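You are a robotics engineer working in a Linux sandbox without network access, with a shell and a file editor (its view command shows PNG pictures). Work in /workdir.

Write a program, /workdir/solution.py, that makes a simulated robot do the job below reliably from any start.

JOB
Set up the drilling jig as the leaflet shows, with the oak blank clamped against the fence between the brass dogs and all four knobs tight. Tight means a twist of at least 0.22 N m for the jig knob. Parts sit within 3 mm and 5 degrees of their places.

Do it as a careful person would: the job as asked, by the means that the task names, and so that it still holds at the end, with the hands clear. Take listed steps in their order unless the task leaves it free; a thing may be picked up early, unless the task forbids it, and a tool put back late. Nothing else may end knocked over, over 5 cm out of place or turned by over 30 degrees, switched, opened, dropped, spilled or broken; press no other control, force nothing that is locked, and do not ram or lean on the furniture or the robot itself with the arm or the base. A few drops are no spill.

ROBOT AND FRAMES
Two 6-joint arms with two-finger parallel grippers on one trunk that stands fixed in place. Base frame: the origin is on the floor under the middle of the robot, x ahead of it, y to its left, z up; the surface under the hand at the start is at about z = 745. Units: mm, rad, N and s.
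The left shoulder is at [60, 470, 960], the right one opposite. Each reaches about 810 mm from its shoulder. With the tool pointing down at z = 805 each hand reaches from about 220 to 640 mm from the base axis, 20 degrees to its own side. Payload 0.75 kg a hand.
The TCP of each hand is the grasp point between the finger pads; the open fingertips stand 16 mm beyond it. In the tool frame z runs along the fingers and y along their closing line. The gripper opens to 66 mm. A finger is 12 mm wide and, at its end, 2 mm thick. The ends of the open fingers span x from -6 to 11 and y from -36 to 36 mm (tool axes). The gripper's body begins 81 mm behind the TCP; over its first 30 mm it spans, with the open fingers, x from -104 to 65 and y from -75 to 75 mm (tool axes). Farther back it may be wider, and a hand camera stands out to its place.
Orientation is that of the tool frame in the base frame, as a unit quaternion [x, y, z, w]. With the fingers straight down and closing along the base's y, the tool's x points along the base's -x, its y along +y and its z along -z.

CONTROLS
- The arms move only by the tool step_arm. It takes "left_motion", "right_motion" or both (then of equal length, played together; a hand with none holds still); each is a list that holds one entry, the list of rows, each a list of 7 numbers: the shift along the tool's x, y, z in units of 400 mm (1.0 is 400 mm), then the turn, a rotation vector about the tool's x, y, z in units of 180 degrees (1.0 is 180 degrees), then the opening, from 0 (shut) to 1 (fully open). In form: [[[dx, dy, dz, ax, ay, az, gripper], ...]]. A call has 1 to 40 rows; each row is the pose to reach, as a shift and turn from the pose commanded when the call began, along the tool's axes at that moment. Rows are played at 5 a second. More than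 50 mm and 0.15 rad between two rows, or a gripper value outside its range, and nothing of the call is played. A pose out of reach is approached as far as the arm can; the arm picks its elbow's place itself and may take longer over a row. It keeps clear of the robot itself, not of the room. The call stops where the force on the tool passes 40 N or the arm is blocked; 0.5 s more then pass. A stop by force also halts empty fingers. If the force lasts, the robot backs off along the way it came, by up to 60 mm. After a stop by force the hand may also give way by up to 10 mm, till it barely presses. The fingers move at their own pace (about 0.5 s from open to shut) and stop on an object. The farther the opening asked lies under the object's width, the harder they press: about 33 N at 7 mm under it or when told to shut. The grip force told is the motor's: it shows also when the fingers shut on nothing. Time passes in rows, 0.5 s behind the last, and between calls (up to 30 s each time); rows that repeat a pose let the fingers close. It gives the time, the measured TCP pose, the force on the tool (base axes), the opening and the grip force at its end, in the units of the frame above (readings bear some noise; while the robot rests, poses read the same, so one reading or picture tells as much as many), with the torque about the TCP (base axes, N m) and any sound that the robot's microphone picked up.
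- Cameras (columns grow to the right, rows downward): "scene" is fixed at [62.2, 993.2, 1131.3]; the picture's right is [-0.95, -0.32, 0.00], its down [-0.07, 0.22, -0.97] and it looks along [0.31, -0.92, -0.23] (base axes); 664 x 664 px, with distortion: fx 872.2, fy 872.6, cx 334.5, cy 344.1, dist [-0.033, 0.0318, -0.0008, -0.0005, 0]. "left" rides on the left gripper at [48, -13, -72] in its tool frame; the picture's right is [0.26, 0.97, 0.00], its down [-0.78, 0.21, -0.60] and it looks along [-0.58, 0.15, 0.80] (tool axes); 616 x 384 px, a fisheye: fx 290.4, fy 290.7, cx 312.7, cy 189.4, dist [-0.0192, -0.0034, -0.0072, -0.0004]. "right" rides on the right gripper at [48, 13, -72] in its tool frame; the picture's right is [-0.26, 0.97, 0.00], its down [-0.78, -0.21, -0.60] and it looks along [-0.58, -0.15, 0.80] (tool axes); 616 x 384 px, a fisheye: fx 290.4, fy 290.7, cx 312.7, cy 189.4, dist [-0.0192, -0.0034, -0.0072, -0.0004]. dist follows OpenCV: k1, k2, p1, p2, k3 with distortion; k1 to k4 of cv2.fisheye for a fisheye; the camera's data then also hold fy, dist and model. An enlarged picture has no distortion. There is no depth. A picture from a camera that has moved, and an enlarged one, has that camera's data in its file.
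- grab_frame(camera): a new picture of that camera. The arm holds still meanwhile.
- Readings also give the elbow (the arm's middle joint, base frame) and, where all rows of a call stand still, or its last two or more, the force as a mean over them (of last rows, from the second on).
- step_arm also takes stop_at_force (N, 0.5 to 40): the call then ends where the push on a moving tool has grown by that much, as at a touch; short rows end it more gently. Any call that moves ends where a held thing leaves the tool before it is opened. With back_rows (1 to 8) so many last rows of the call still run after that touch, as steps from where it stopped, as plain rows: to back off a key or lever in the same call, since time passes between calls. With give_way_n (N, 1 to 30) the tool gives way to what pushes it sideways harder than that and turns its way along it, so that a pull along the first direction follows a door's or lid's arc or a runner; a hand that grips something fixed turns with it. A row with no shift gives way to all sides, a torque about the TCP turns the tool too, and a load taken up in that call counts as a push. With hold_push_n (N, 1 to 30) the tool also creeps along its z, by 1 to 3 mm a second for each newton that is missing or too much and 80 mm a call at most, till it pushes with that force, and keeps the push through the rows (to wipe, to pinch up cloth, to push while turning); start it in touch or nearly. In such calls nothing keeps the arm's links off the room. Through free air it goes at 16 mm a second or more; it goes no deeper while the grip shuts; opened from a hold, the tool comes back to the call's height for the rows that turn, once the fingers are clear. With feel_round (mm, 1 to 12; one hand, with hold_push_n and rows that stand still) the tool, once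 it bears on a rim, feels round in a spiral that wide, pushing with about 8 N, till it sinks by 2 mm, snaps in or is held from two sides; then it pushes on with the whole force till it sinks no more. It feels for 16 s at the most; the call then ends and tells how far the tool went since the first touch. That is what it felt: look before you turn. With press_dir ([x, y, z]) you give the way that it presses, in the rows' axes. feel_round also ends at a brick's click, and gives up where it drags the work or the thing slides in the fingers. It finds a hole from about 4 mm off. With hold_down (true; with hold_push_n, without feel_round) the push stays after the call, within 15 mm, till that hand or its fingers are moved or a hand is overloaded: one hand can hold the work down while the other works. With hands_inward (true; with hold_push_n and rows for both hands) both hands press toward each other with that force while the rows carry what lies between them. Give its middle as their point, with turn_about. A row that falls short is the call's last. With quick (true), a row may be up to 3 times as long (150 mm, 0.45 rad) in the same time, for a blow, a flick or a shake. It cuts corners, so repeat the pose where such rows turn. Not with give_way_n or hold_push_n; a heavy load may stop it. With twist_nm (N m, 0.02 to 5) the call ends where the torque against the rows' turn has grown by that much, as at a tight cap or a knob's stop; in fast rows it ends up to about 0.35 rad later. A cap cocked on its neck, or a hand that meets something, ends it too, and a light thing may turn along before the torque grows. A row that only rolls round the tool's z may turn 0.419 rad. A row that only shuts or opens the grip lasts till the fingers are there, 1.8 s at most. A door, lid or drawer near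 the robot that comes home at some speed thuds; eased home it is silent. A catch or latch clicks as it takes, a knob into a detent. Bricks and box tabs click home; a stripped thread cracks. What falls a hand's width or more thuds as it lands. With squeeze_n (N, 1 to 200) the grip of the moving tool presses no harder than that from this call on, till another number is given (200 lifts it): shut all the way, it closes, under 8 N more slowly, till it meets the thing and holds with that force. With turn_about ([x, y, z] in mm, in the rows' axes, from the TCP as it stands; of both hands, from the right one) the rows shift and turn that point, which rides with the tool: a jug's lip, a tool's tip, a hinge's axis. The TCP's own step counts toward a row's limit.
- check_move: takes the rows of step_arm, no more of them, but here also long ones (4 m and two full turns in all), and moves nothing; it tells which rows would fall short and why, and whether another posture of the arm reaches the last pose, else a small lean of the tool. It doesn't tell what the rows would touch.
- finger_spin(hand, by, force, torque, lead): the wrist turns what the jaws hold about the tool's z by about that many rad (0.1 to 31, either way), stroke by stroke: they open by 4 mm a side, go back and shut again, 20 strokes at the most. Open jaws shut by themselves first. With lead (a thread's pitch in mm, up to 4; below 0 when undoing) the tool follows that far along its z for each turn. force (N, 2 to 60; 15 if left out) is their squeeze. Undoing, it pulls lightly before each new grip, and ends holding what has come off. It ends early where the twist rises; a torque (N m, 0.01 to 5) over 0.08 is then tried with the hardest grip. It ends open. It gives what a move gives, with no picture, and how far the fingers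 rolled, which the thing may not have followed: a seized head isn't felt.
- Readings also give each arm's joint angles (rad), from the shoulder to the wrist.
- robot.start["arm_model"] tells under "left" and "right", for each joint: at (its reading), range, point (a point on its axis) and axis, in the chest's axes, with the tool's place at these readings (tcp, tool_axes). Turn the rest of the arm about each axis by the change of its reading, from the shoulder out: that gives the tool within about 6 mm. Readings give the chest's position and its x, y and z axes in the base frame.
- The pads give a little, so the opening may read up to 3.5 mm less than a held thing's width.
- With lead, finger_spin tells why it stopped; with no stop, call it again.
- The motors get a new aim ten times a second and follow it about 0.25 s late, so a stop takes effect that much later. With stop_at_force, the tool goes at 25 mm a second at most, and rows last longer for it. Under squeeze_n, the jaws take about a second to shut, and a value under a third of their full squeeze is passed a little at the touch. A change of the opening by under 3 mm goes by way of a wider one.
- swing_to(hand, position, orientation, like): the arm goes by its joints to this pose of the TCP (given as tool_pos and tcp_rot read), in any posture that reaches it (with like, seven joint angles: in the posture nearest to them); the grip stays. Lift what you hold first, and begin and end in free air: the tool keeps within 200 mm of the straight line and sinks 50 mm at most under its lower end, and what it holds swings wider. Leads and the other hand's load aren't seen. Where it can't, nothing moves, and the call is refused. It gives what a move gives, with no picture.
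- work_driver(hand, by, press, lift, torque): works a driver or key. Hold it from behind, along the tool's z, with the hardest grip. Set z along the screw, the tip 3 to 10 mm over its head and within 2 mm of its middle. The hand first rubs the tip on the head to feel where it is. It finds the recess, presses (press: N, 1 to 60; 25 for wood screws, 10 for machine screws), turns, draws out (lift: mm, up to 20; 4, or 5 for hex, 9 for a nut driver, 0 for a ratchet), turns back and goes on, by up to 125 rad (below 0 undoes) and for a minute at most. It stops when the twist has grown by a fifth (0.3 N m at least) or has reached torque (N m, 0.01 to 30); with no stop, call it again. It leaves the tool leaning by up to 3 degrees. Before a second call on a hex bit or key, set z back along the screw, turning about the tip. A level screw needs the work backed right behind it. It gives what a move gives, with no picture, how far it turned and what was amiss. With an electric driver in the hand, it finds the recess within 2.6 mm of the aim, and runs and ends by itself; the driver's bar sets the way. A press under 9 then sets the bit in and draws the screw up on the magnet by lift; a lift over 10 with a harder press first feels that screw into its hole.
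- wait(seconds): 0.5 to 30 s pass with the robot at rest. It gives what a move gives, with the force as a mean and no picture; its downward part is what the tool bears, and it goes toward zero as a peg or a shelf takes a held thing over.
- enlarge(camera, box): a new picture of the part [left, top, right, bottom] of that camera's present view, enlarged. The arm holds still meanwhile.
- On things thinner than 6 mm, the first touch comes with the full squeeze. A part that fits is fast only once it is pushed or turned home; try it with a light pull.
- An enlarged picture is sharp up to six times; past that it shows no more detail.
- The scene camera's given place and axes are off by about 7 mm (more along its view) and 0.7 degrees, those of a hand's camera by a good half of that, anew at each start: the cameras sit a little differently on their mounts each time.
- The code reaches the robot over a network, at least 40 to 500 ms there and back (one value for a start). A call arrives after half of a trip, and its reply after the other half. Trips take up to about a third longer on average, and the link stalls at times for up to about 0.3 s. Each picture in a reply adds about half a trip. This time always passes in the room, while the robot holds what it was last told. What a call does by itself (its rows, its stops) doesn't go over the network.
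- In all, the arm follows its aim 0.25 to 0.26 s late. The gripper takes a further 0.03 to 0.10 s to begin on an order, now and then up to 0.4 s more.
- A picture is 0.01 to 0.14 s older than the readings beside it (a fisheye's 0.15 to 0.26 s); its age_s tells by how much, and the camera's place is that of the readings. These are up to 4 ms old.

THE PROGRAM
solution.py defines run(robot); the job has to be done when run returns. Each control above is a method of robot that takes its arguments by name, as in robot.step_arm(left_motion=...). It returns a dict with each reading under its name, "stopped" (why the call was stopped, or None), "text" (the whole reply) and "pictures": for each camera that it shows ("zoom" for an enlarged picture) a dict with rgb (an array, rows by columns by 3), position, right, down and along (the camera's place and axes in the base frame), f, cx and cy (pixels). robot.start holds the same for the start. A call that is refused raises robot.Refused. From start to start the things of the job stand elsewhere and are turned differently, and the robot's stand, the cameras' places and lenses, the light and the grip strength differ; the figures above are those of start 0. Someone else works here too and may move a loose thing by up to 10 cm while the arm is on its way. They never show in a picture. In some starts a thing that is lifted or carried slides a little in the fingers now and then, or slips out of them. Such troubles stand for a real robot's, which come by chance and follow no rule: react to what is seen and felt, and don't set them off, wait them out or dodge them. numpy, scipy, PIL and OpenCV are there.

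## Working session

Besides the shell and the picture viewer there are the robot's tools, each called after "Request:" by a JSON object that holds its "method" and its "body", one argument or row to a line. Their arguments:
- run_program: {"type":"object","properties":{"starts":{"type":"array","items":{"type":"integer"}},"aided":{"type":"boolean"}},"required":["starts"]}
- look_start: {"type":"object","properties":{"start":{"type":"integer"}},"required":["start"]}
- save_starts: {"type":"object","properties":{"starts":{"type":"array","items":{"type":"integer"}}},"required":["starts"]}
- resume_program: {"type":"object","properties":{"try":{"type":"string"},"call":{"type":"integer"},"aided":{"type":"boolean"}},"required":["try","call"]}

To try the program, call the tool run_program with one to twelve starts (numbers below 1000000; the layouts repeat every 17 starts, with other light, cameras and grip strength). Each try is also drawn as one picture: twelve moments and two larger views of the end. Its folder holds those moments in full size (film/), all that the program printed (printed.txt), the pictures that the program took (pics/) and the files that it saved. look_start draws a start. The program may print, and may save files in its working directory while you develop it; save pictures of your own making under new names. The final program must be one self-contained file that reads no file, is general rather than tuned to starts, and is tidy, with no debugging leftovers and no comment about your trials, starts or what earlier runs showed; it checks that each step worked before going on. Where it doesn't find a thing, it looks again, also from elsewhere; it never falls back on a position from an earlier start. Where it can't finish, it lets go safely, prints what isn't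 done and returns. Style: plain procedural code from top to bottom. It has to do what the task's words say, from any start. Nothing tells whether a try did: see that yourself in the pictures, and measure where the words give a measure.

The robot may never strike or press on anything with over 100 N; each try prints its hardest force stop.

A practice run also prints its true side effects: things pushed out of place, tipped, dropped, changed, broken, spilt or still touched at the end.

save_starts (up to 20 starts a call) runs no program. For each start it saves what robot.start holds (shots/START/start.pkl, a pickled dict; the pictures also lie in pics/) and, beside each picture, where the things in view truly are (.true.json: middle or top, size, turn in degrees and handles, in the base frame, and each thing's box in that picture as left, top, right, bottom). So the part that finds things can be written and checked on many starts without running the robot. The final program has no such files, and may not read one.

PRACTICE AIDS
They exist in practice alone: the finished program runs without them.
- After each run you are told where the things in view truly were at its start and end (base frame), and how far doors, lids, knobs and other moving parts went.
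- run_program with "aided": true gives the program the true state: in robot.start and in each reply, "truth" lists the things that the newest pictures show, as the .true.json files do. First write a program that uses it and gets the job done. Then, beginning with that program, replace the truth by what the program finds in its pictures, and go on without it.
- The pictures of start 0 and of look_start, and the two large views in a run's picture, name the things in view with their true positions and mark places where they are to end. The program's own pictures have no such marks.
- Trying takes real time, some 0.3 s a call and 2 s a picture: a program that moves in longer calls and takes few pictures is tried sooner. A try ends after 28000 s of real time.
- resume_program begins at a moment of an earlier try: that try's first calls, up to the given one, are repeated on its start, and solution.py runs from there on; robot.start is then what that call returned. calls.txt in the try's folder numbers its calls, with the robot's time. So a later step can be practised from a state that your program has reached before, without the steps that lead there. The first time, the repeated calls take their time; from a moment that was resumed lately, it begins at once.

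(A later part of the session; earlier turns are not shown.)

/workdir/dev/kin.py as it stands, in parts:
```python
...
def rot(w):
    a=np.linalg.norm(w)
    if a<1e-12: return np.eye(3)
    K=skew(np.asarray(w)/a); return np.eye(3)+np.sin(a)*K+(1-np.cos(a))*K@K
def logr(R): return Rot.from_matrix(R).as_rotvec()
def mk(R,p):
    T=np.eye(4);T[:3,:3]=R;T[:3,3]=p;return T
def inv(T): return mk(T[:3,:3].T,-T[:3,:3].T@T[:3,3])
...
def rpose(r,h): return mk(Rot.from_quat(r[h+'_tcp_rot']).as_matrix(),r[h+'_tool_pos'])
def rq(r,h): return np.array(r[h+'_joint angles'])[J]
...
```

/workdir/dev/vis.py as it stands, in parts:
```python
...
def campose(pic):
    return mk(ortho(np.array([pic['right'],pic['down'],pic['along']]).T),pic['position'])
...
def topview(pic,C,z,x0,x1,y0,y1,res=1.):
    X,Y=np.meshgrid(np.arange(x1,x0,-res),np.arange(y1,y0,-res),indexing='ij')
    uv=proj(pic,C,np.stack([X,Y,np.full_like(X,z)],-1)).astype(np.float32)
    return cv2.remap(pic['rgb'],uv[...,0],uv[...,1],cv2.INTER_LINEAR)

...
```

View /workdir/v/a.png

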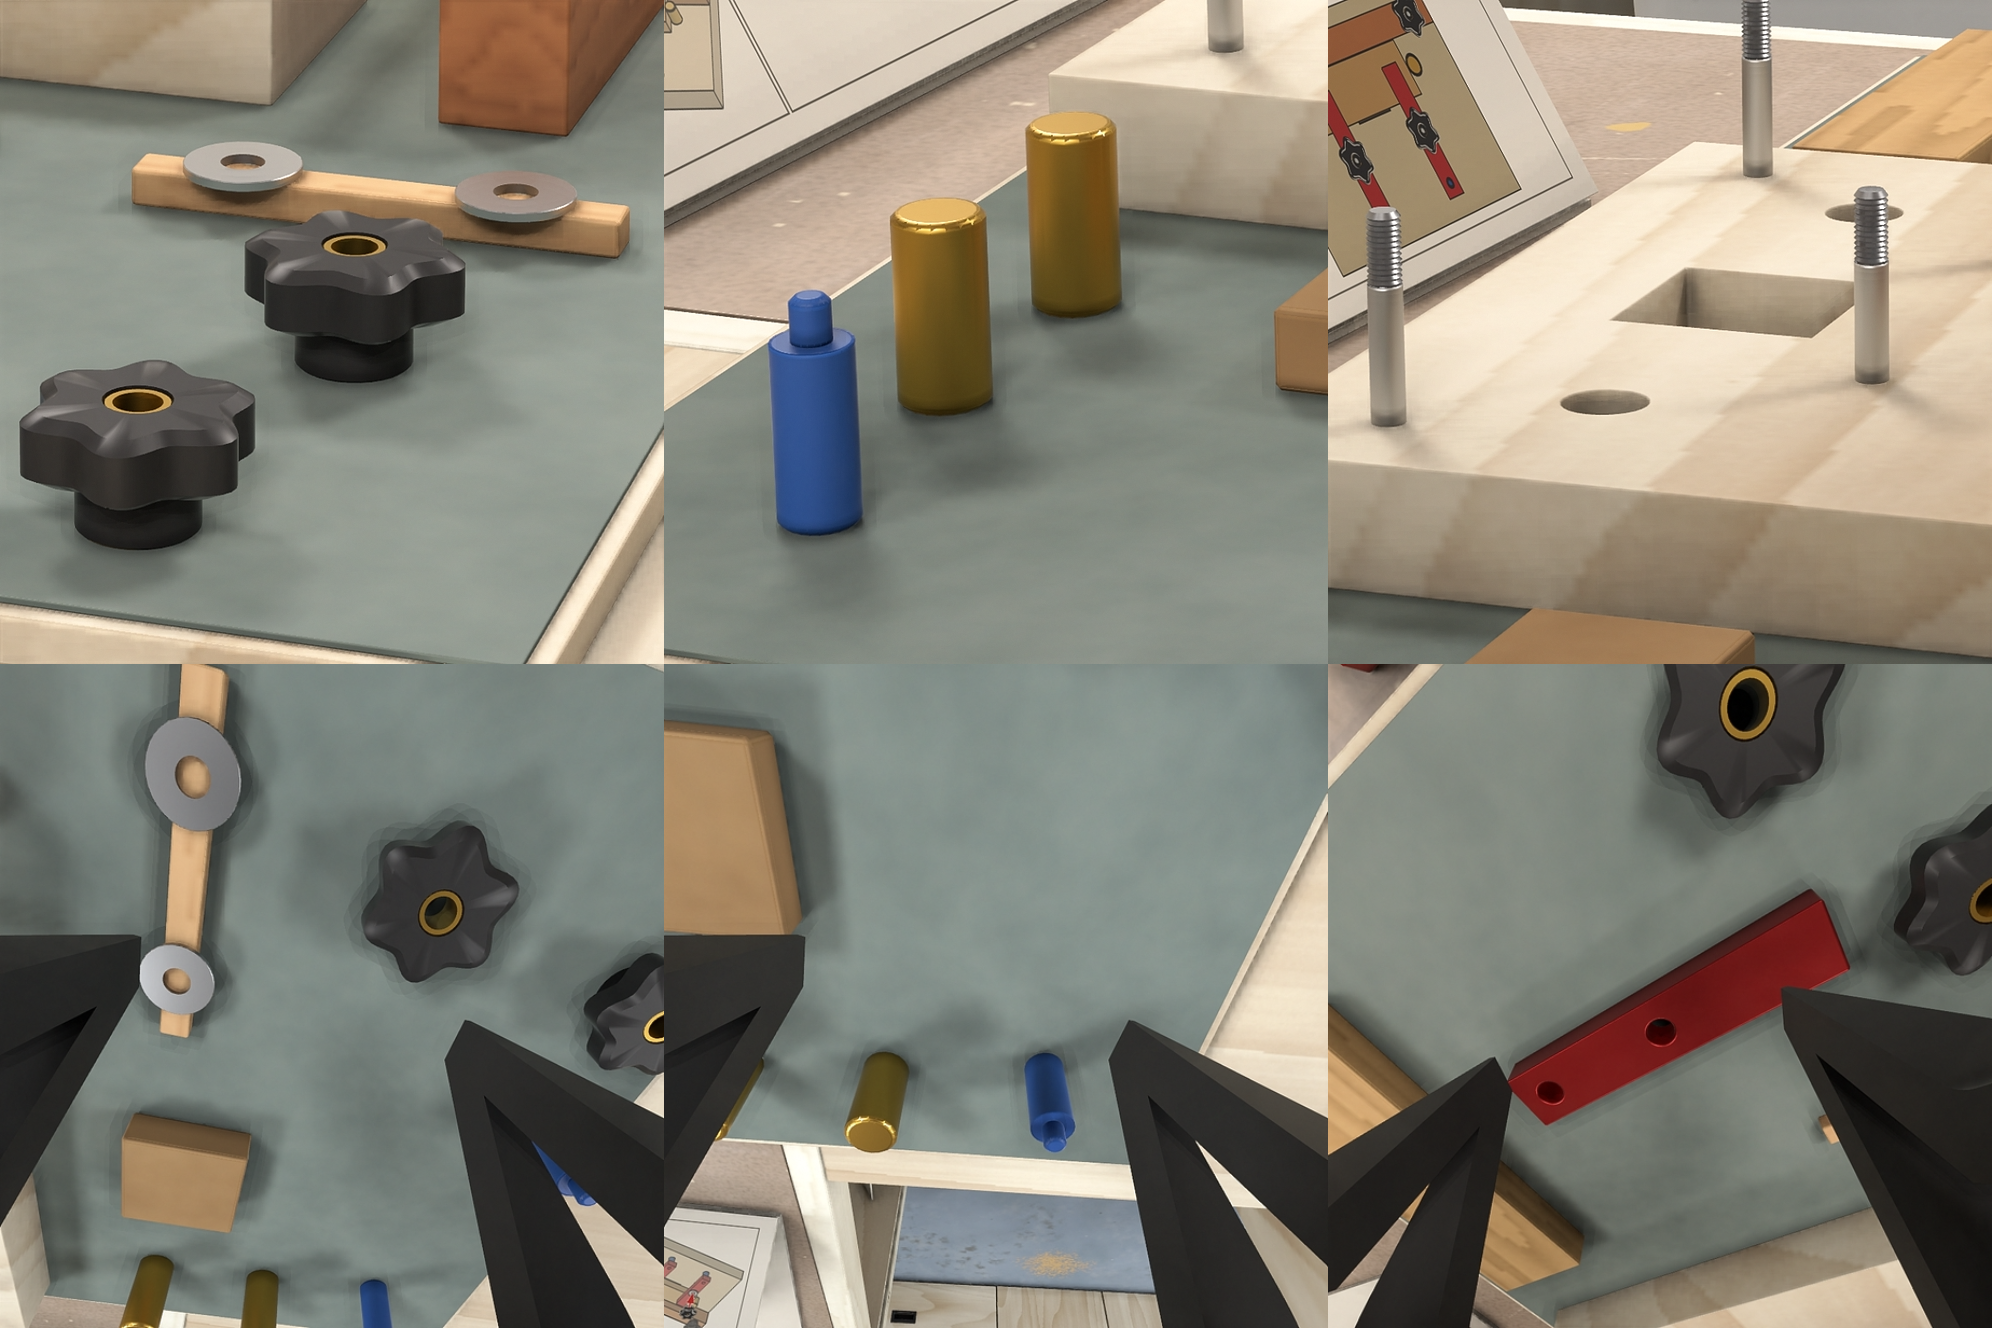

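View /workdir/v/b.png

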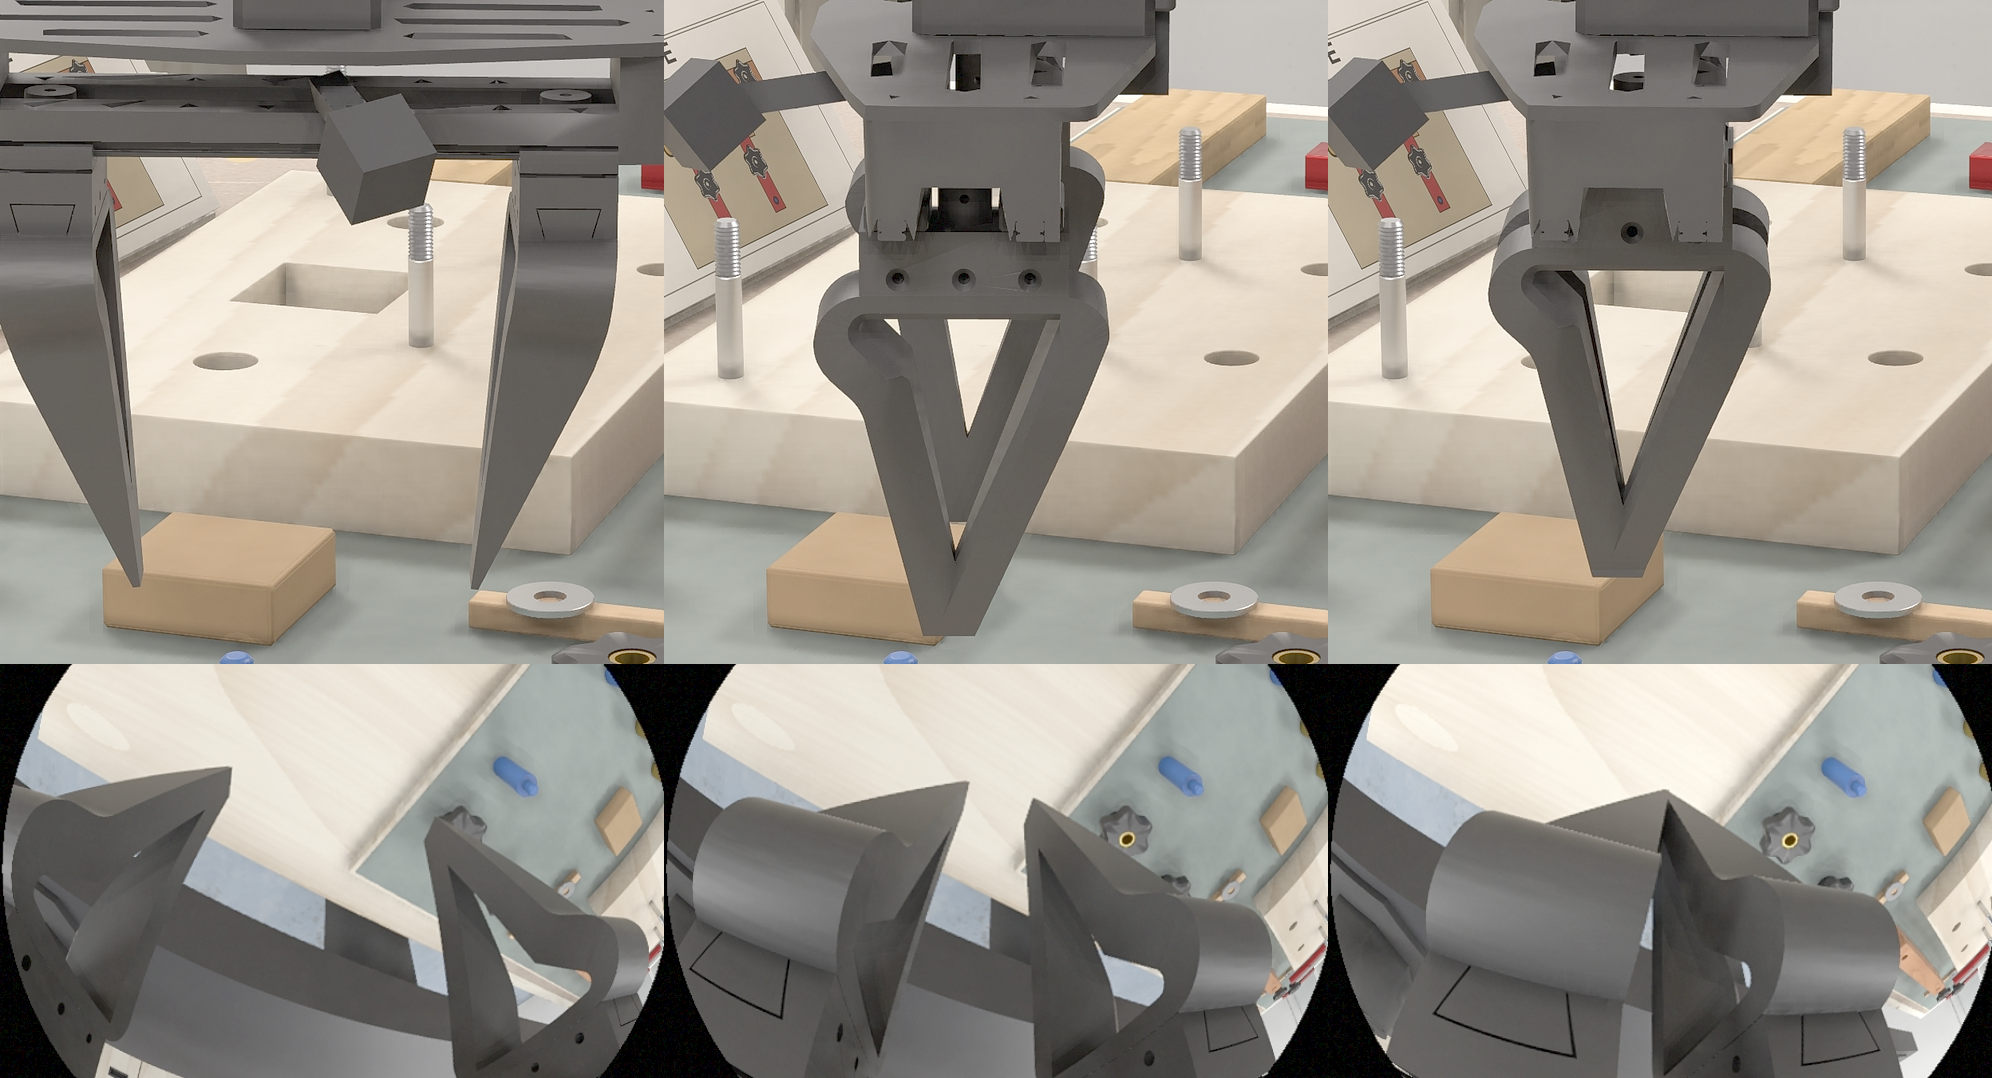

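```bash
cd /workdir/dev; cat > t6.py <<'EOF'
import pickle
from vis import *
from scipy.optimize import least_squares
np.set_printoptions(suppress=True,linewidth=200,precision=3)
def Rz(a): return rot([0,0,a])
def Ry(a): return rot([0,a,0])
def cfk(q,h,x):
    q=q*([-1,1,1,-1,1,-1] if h=='left' else 1)
    S=np.array([60+x[4],(470 if h=='left' else -470)+x[5],960+x[6]])
    R=Rz(q[0])@Ry(q[1]+q[2]); p=S+x[0]*(Rz(q[0])@Ry(q[1]+x[1]))[:,2]+x[2]*R[:,2]
    R=R@Rz(q[3])@Ry(q[4])@Rz(q[5])
    return mk(R,p+R@[x[7],x[8],x[3]])
for st in(0,5):
  s,log=pickle.load(open(f'fit{st}.pkl','rb'))
  for h in('right','left'):
    L=[e for e in log if e['h']==h]
    def res(x): return np.ravel([np.r_[cfk(rq(e['r'],h),h,x)[:3,3]-rpose(e['r'],h)[:3,3]] for e in L])
    x0=np.array([305.85,.196,300,199.7,0,0,0,0,0]); r=least_squares(res,x0)
    print(h,r.x,r.fun.std(),res(x0).reshape(-1,3).mean(0),res(x0).std(),np.std([logr(cfk(rq(e['r'],h),h,x0)[:3,:3]@rpose(e['r'],h)[:3,:3].T) for e in L],0)*1000)
    X=np.array([inv(rpose(e['r'],h))@campose(e['pic']) for e in L]); print('   cam',X[:,:3,3].mean(0),X[:,:3,3].std(0))
    X=np.array([inv(cfk(rq(e['r'],h),h,x0))@campose(e['pic']) for e in L]); print('   cam',X[:,:3,3].mean(0),X[:,:3,3].std(0))
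  m=s['arm_model']['right'];P=np.array(m['point']);print(np.linalg.norm(P[3]-P[1]),np.linalg.norm(P[5]-P[3]),np.linalg.norm(m['tcp']-P[5]))
  print([e['pic']['f'] for e in log[:1]+log[-1:]], s['pictures']['left']['dist'])
# mat size
s=pickle.load(open('../shots/13/start.pkl','rb'))
from PIL import Image
out=[]
for st,c in((9,(470,-170)),(12,(470,-170))):
    s=pickle.load(open(f'../shots/{st}/start.pkl','rb'));pic=s['pictures']['scene']
    out.append(topview(pic,campose(pic),756,c[0]-330,c[0]+330,c[1]-550,c[1]+550,1))
Image.fromarray(np.vstack(out)).save('../v/a.png')
EOF
python3 t6.py
```

```text
right [305.474   0.196 299.544 199.086   0.823   0.458  -0.542   0.284   0.092] 0.26917380716645667 [-0.063 -0.017  0.068] 0.28832964667986644 [1.235 1.211 1.498]
   cam [ 48.399  12.297 -73.136] [0.548 0.294 0.244]
   cam [ 48.434  12.34  -73.057] [0.577 0.312 0.318]
left [305.159   0.194 299.899 199.043   0.507  -1.352  -0.698   0.134   0.421] 0.24119054679243424 [-0.164  0.061  0.071] 0.2764160744905742 [0.784 1.105 0.944]
   cam [ 48.62  -12.916 -72.885] [0.182 0.149 0.125]
   cam [ 48.539 -12.914 -72.761] [0.252 0.224 0.218]
305.9005230463001 299.9689817297782 199.7468898381149
[290.4, 290.4] [-0.019 -0.003 -0.007 -0.   ]
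right [306.081   0.196 300.156 200.041  -0.243  -0.114   0.033  -0.06   -0.07 ] 0.28781560425042796 [ 0.026 -0.047  0.099] 0.2973176366344806 [0.998 1.103 1.157]
   cam [ 48.946  13.176 -73.004] [0.266 0.474 0.238]
   cam [ 49.     13.219 -72.865] [0.259 0.534 0.377]
left [304.993   0.198 300.62  200.144   0.031  -0.007   1.529   0.105   0.409] 0.3515170262488854 [-0.154 -0.045  0.002] 0.3938057945900729 [1.246 0.846 1.208]
   cam [ 48.285 -12.684 -72.827] [0.202 0.217 0.185]
   cam [ 48.257 -12.606 -72.761] [0.308 0.377 0.445]
305.86693185109107 300.03943074202766 199.75770323068895
[290.4, 290.4] [-0.019 -0.003 -0.007 -0.   ]
```

View /workdir/v/a.png

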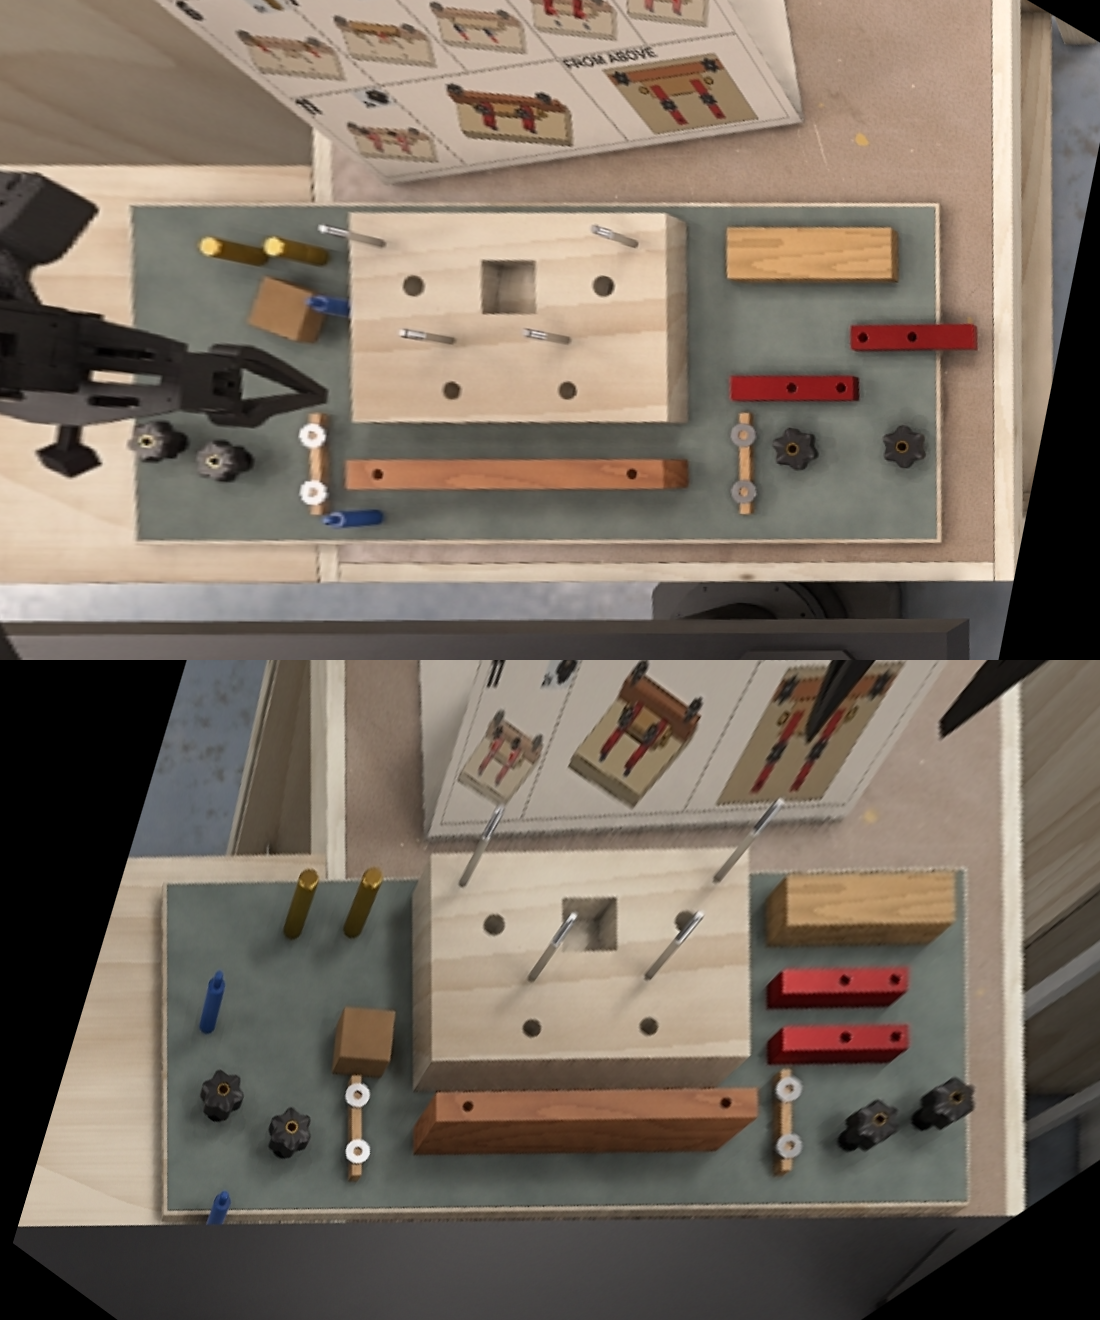

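```bash
cd /workdir; ls; ls dev runs; cat dev/kin.py; cat dev/ctl.py
```

```text
dev
pics
runs
shots
solution.py
start0
v
dev:
__pycache__
ctl.py
fit0.pkl
fit13.pkl
fit5.pkl
kin.py
t1.py
t2.py
t3.py
t4.py
t5.py
t6.py
vis.py

runs:
002_start0
003_start0
004_start0
004_start13
004_start5
005_start0
005_start1
005_start2
005_start3
005_start4
005_start5
006_start0
006_start1
006_start2
007_start0
import numpy as np
from scipy.spatial.transform import Rotation as Rot
J=[0,1,3,4,5,6]
def skew(w): return np.array([[0,-w[2],w[1]],[w[2],0,-w[0]],[-w[1],w[0],0]])
def rot(w):
    a=np.linalg.norm(w)
    if a<1e-12: return np.eye(3)
    K=skew(np.asarray(w)/a); return np.eye(3)+np.sin(a)*K+(1-np.cos(a))*K@K
def logr(R): return Rot.from_matrix(R).as_rotvec()
def mk(R,p):
    T=np.eye(4);T[:3,:3]=R;T[:3,3]=p;return T
def inv(T): return mk(T[:3,:3].T,-T[:3,:3].T@T[:3,3])
def ortho(R):
    u,_,v=np.linalg.svd(R);return u@v
def model(start,h):
    m=start['arm_model'][h]; c=np.array(start['chest position'])
    ax=np.array(m['axis'])[J]; ax/=np.linalg.norm(ax,axis=1)[:,None]
    return dict(q0=np.array(m['at'])[J],ax=ax,pt=np.array(m['point'])[J]+c,T0=mk(ortho(np.array(m['tool_axes']).T),np.array(m['tcp'])+c),rng=np.array(m['range'])[J])
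def fk(m,q,jac=False):
    T=np.eye(4);A=[];P=[]
    for a,p,d in zip(m['ax'],m['pt'],q-m['q0']):
        A.append(T[:3,:3]@a);P.append(T[:3,:3]@p+T[:3,3])
        R=rot(a*d);T=T@mk(R,p-R@p)
    T=T@m['T0']
    if not jac: return T
    A=np.array(A);P=np.array(P)
    return T,np.vstack([np.cross(A,T[:3,3]-P).T,A.T]),A,P
def ik(m,T,q):
    q=q.copy();W=np.array([1,1,1,200,200,200.])
    for i in range(60):
        S,Jc,_,_=fk(m,q,True)
        e=np.r_[T[:3,3]-S[:3,3],logr(T[:3,:3]@S[:3,:3].T)]*W
        if np.abs(e).max()<1e-3: return q
        Jw=Jc*W[:,None]
        d=np.linalg.solve(Jw.T@Jw+np.eye(6)*4,Jw.T@e)
        q=q+d/max(1,np.abs(d).max()/0.3)
    return None
def rpose(r,h): return mk(Rot.from_quat(r[h+'_tcp_rot']).as_matrix(),r[h+'_tool_pos'])
def rq(r,h): return np.array(r[h+'_joint angles'])[J]
DOWN=np.diag([-1.,1,-1])
def tool(p,yaw=0,tilt=0,roll=0):
    "yaw: heading of the look direction; tilt: fingers lean forward along heading"
    return mk(rot([0,0,np.radians(yaw)])@rot([0,-np.radians(tilt),0])@rot([np.radians(roll),0,0])@DOWN,p)
import numpy as np, time
from kin import *
class Arm:
    def __init__(s,robot,h):
        s.robot=robot;s.h=h;s.m=model(robot.start,h);s.r=robot.start;s.g=1.
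        s.qc=s.m['q0'].copy(); s.log=[]
    def q(s):
        q=rq(s.r,s.h); T=rpose(s.r,s.h); S,Jc,_,_=fk(s.m,q,True)
        e=np.r_[T[:3,3]-S[:3,3],logr(T[:3,:3]@S[:3,:3].T)]; W=np.r_[[1/.04]*3,[1/.0006]*3]
        Jw=Jc*W[:,None]
        return q+np.linalg.solve(Jw.T@Jw+np.eye(6)/.0005**2,Jw.T@(e*W))
    def play(s,Q,g=None,tag='',**kw):
        if g is None: g=s.g
        G=np.broadcast_to(g,len(Q))
        for a in range(0,len(Q),40):
            I=inv(fk(s.m,s.qc)); rows=[]
            for q,gg in zip(Q[a:a+40],G[a:a+40]):
                D=I@fk(s.m,q); rows.append([float(x) for x in (*(D[:3,3]/400),*(logr(D[:3,:3])/np.pi),gg)])
            s.r=s.robot.step_arm(**{s.h+'_motion':[rows]},**kw); s.qc=np.array(Q[a:a+40][-1]); s.g=float(G[a:a+40][-1])
            s.log.append(dict(tag=tag,qc=s.qc.copy(),q=s.q(),r={k:v for k,v in s.r.items() if k!='text'}))
            if s.r['stopped']: print('STOP',s.r['stopped'])
        return s.r
    def goq(s,q,g=None,tag='go'):
        n=1
        while True:
            Q=[s.qc+(q-s.qc)*k/n for k in range(n+1)]; T=[fk(s.m,x) for x in Q]
            if all(np.linalg.norm(a[:3,3]-b[:3,3])<40 and np.linalg.norm(logr(a[:3,:3].T@b[:3,:3]))<.14 for a,b in zip(T,T[1:])): break
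            n+=1
        return s.play(Q[1:]+[q],g,tag)
```

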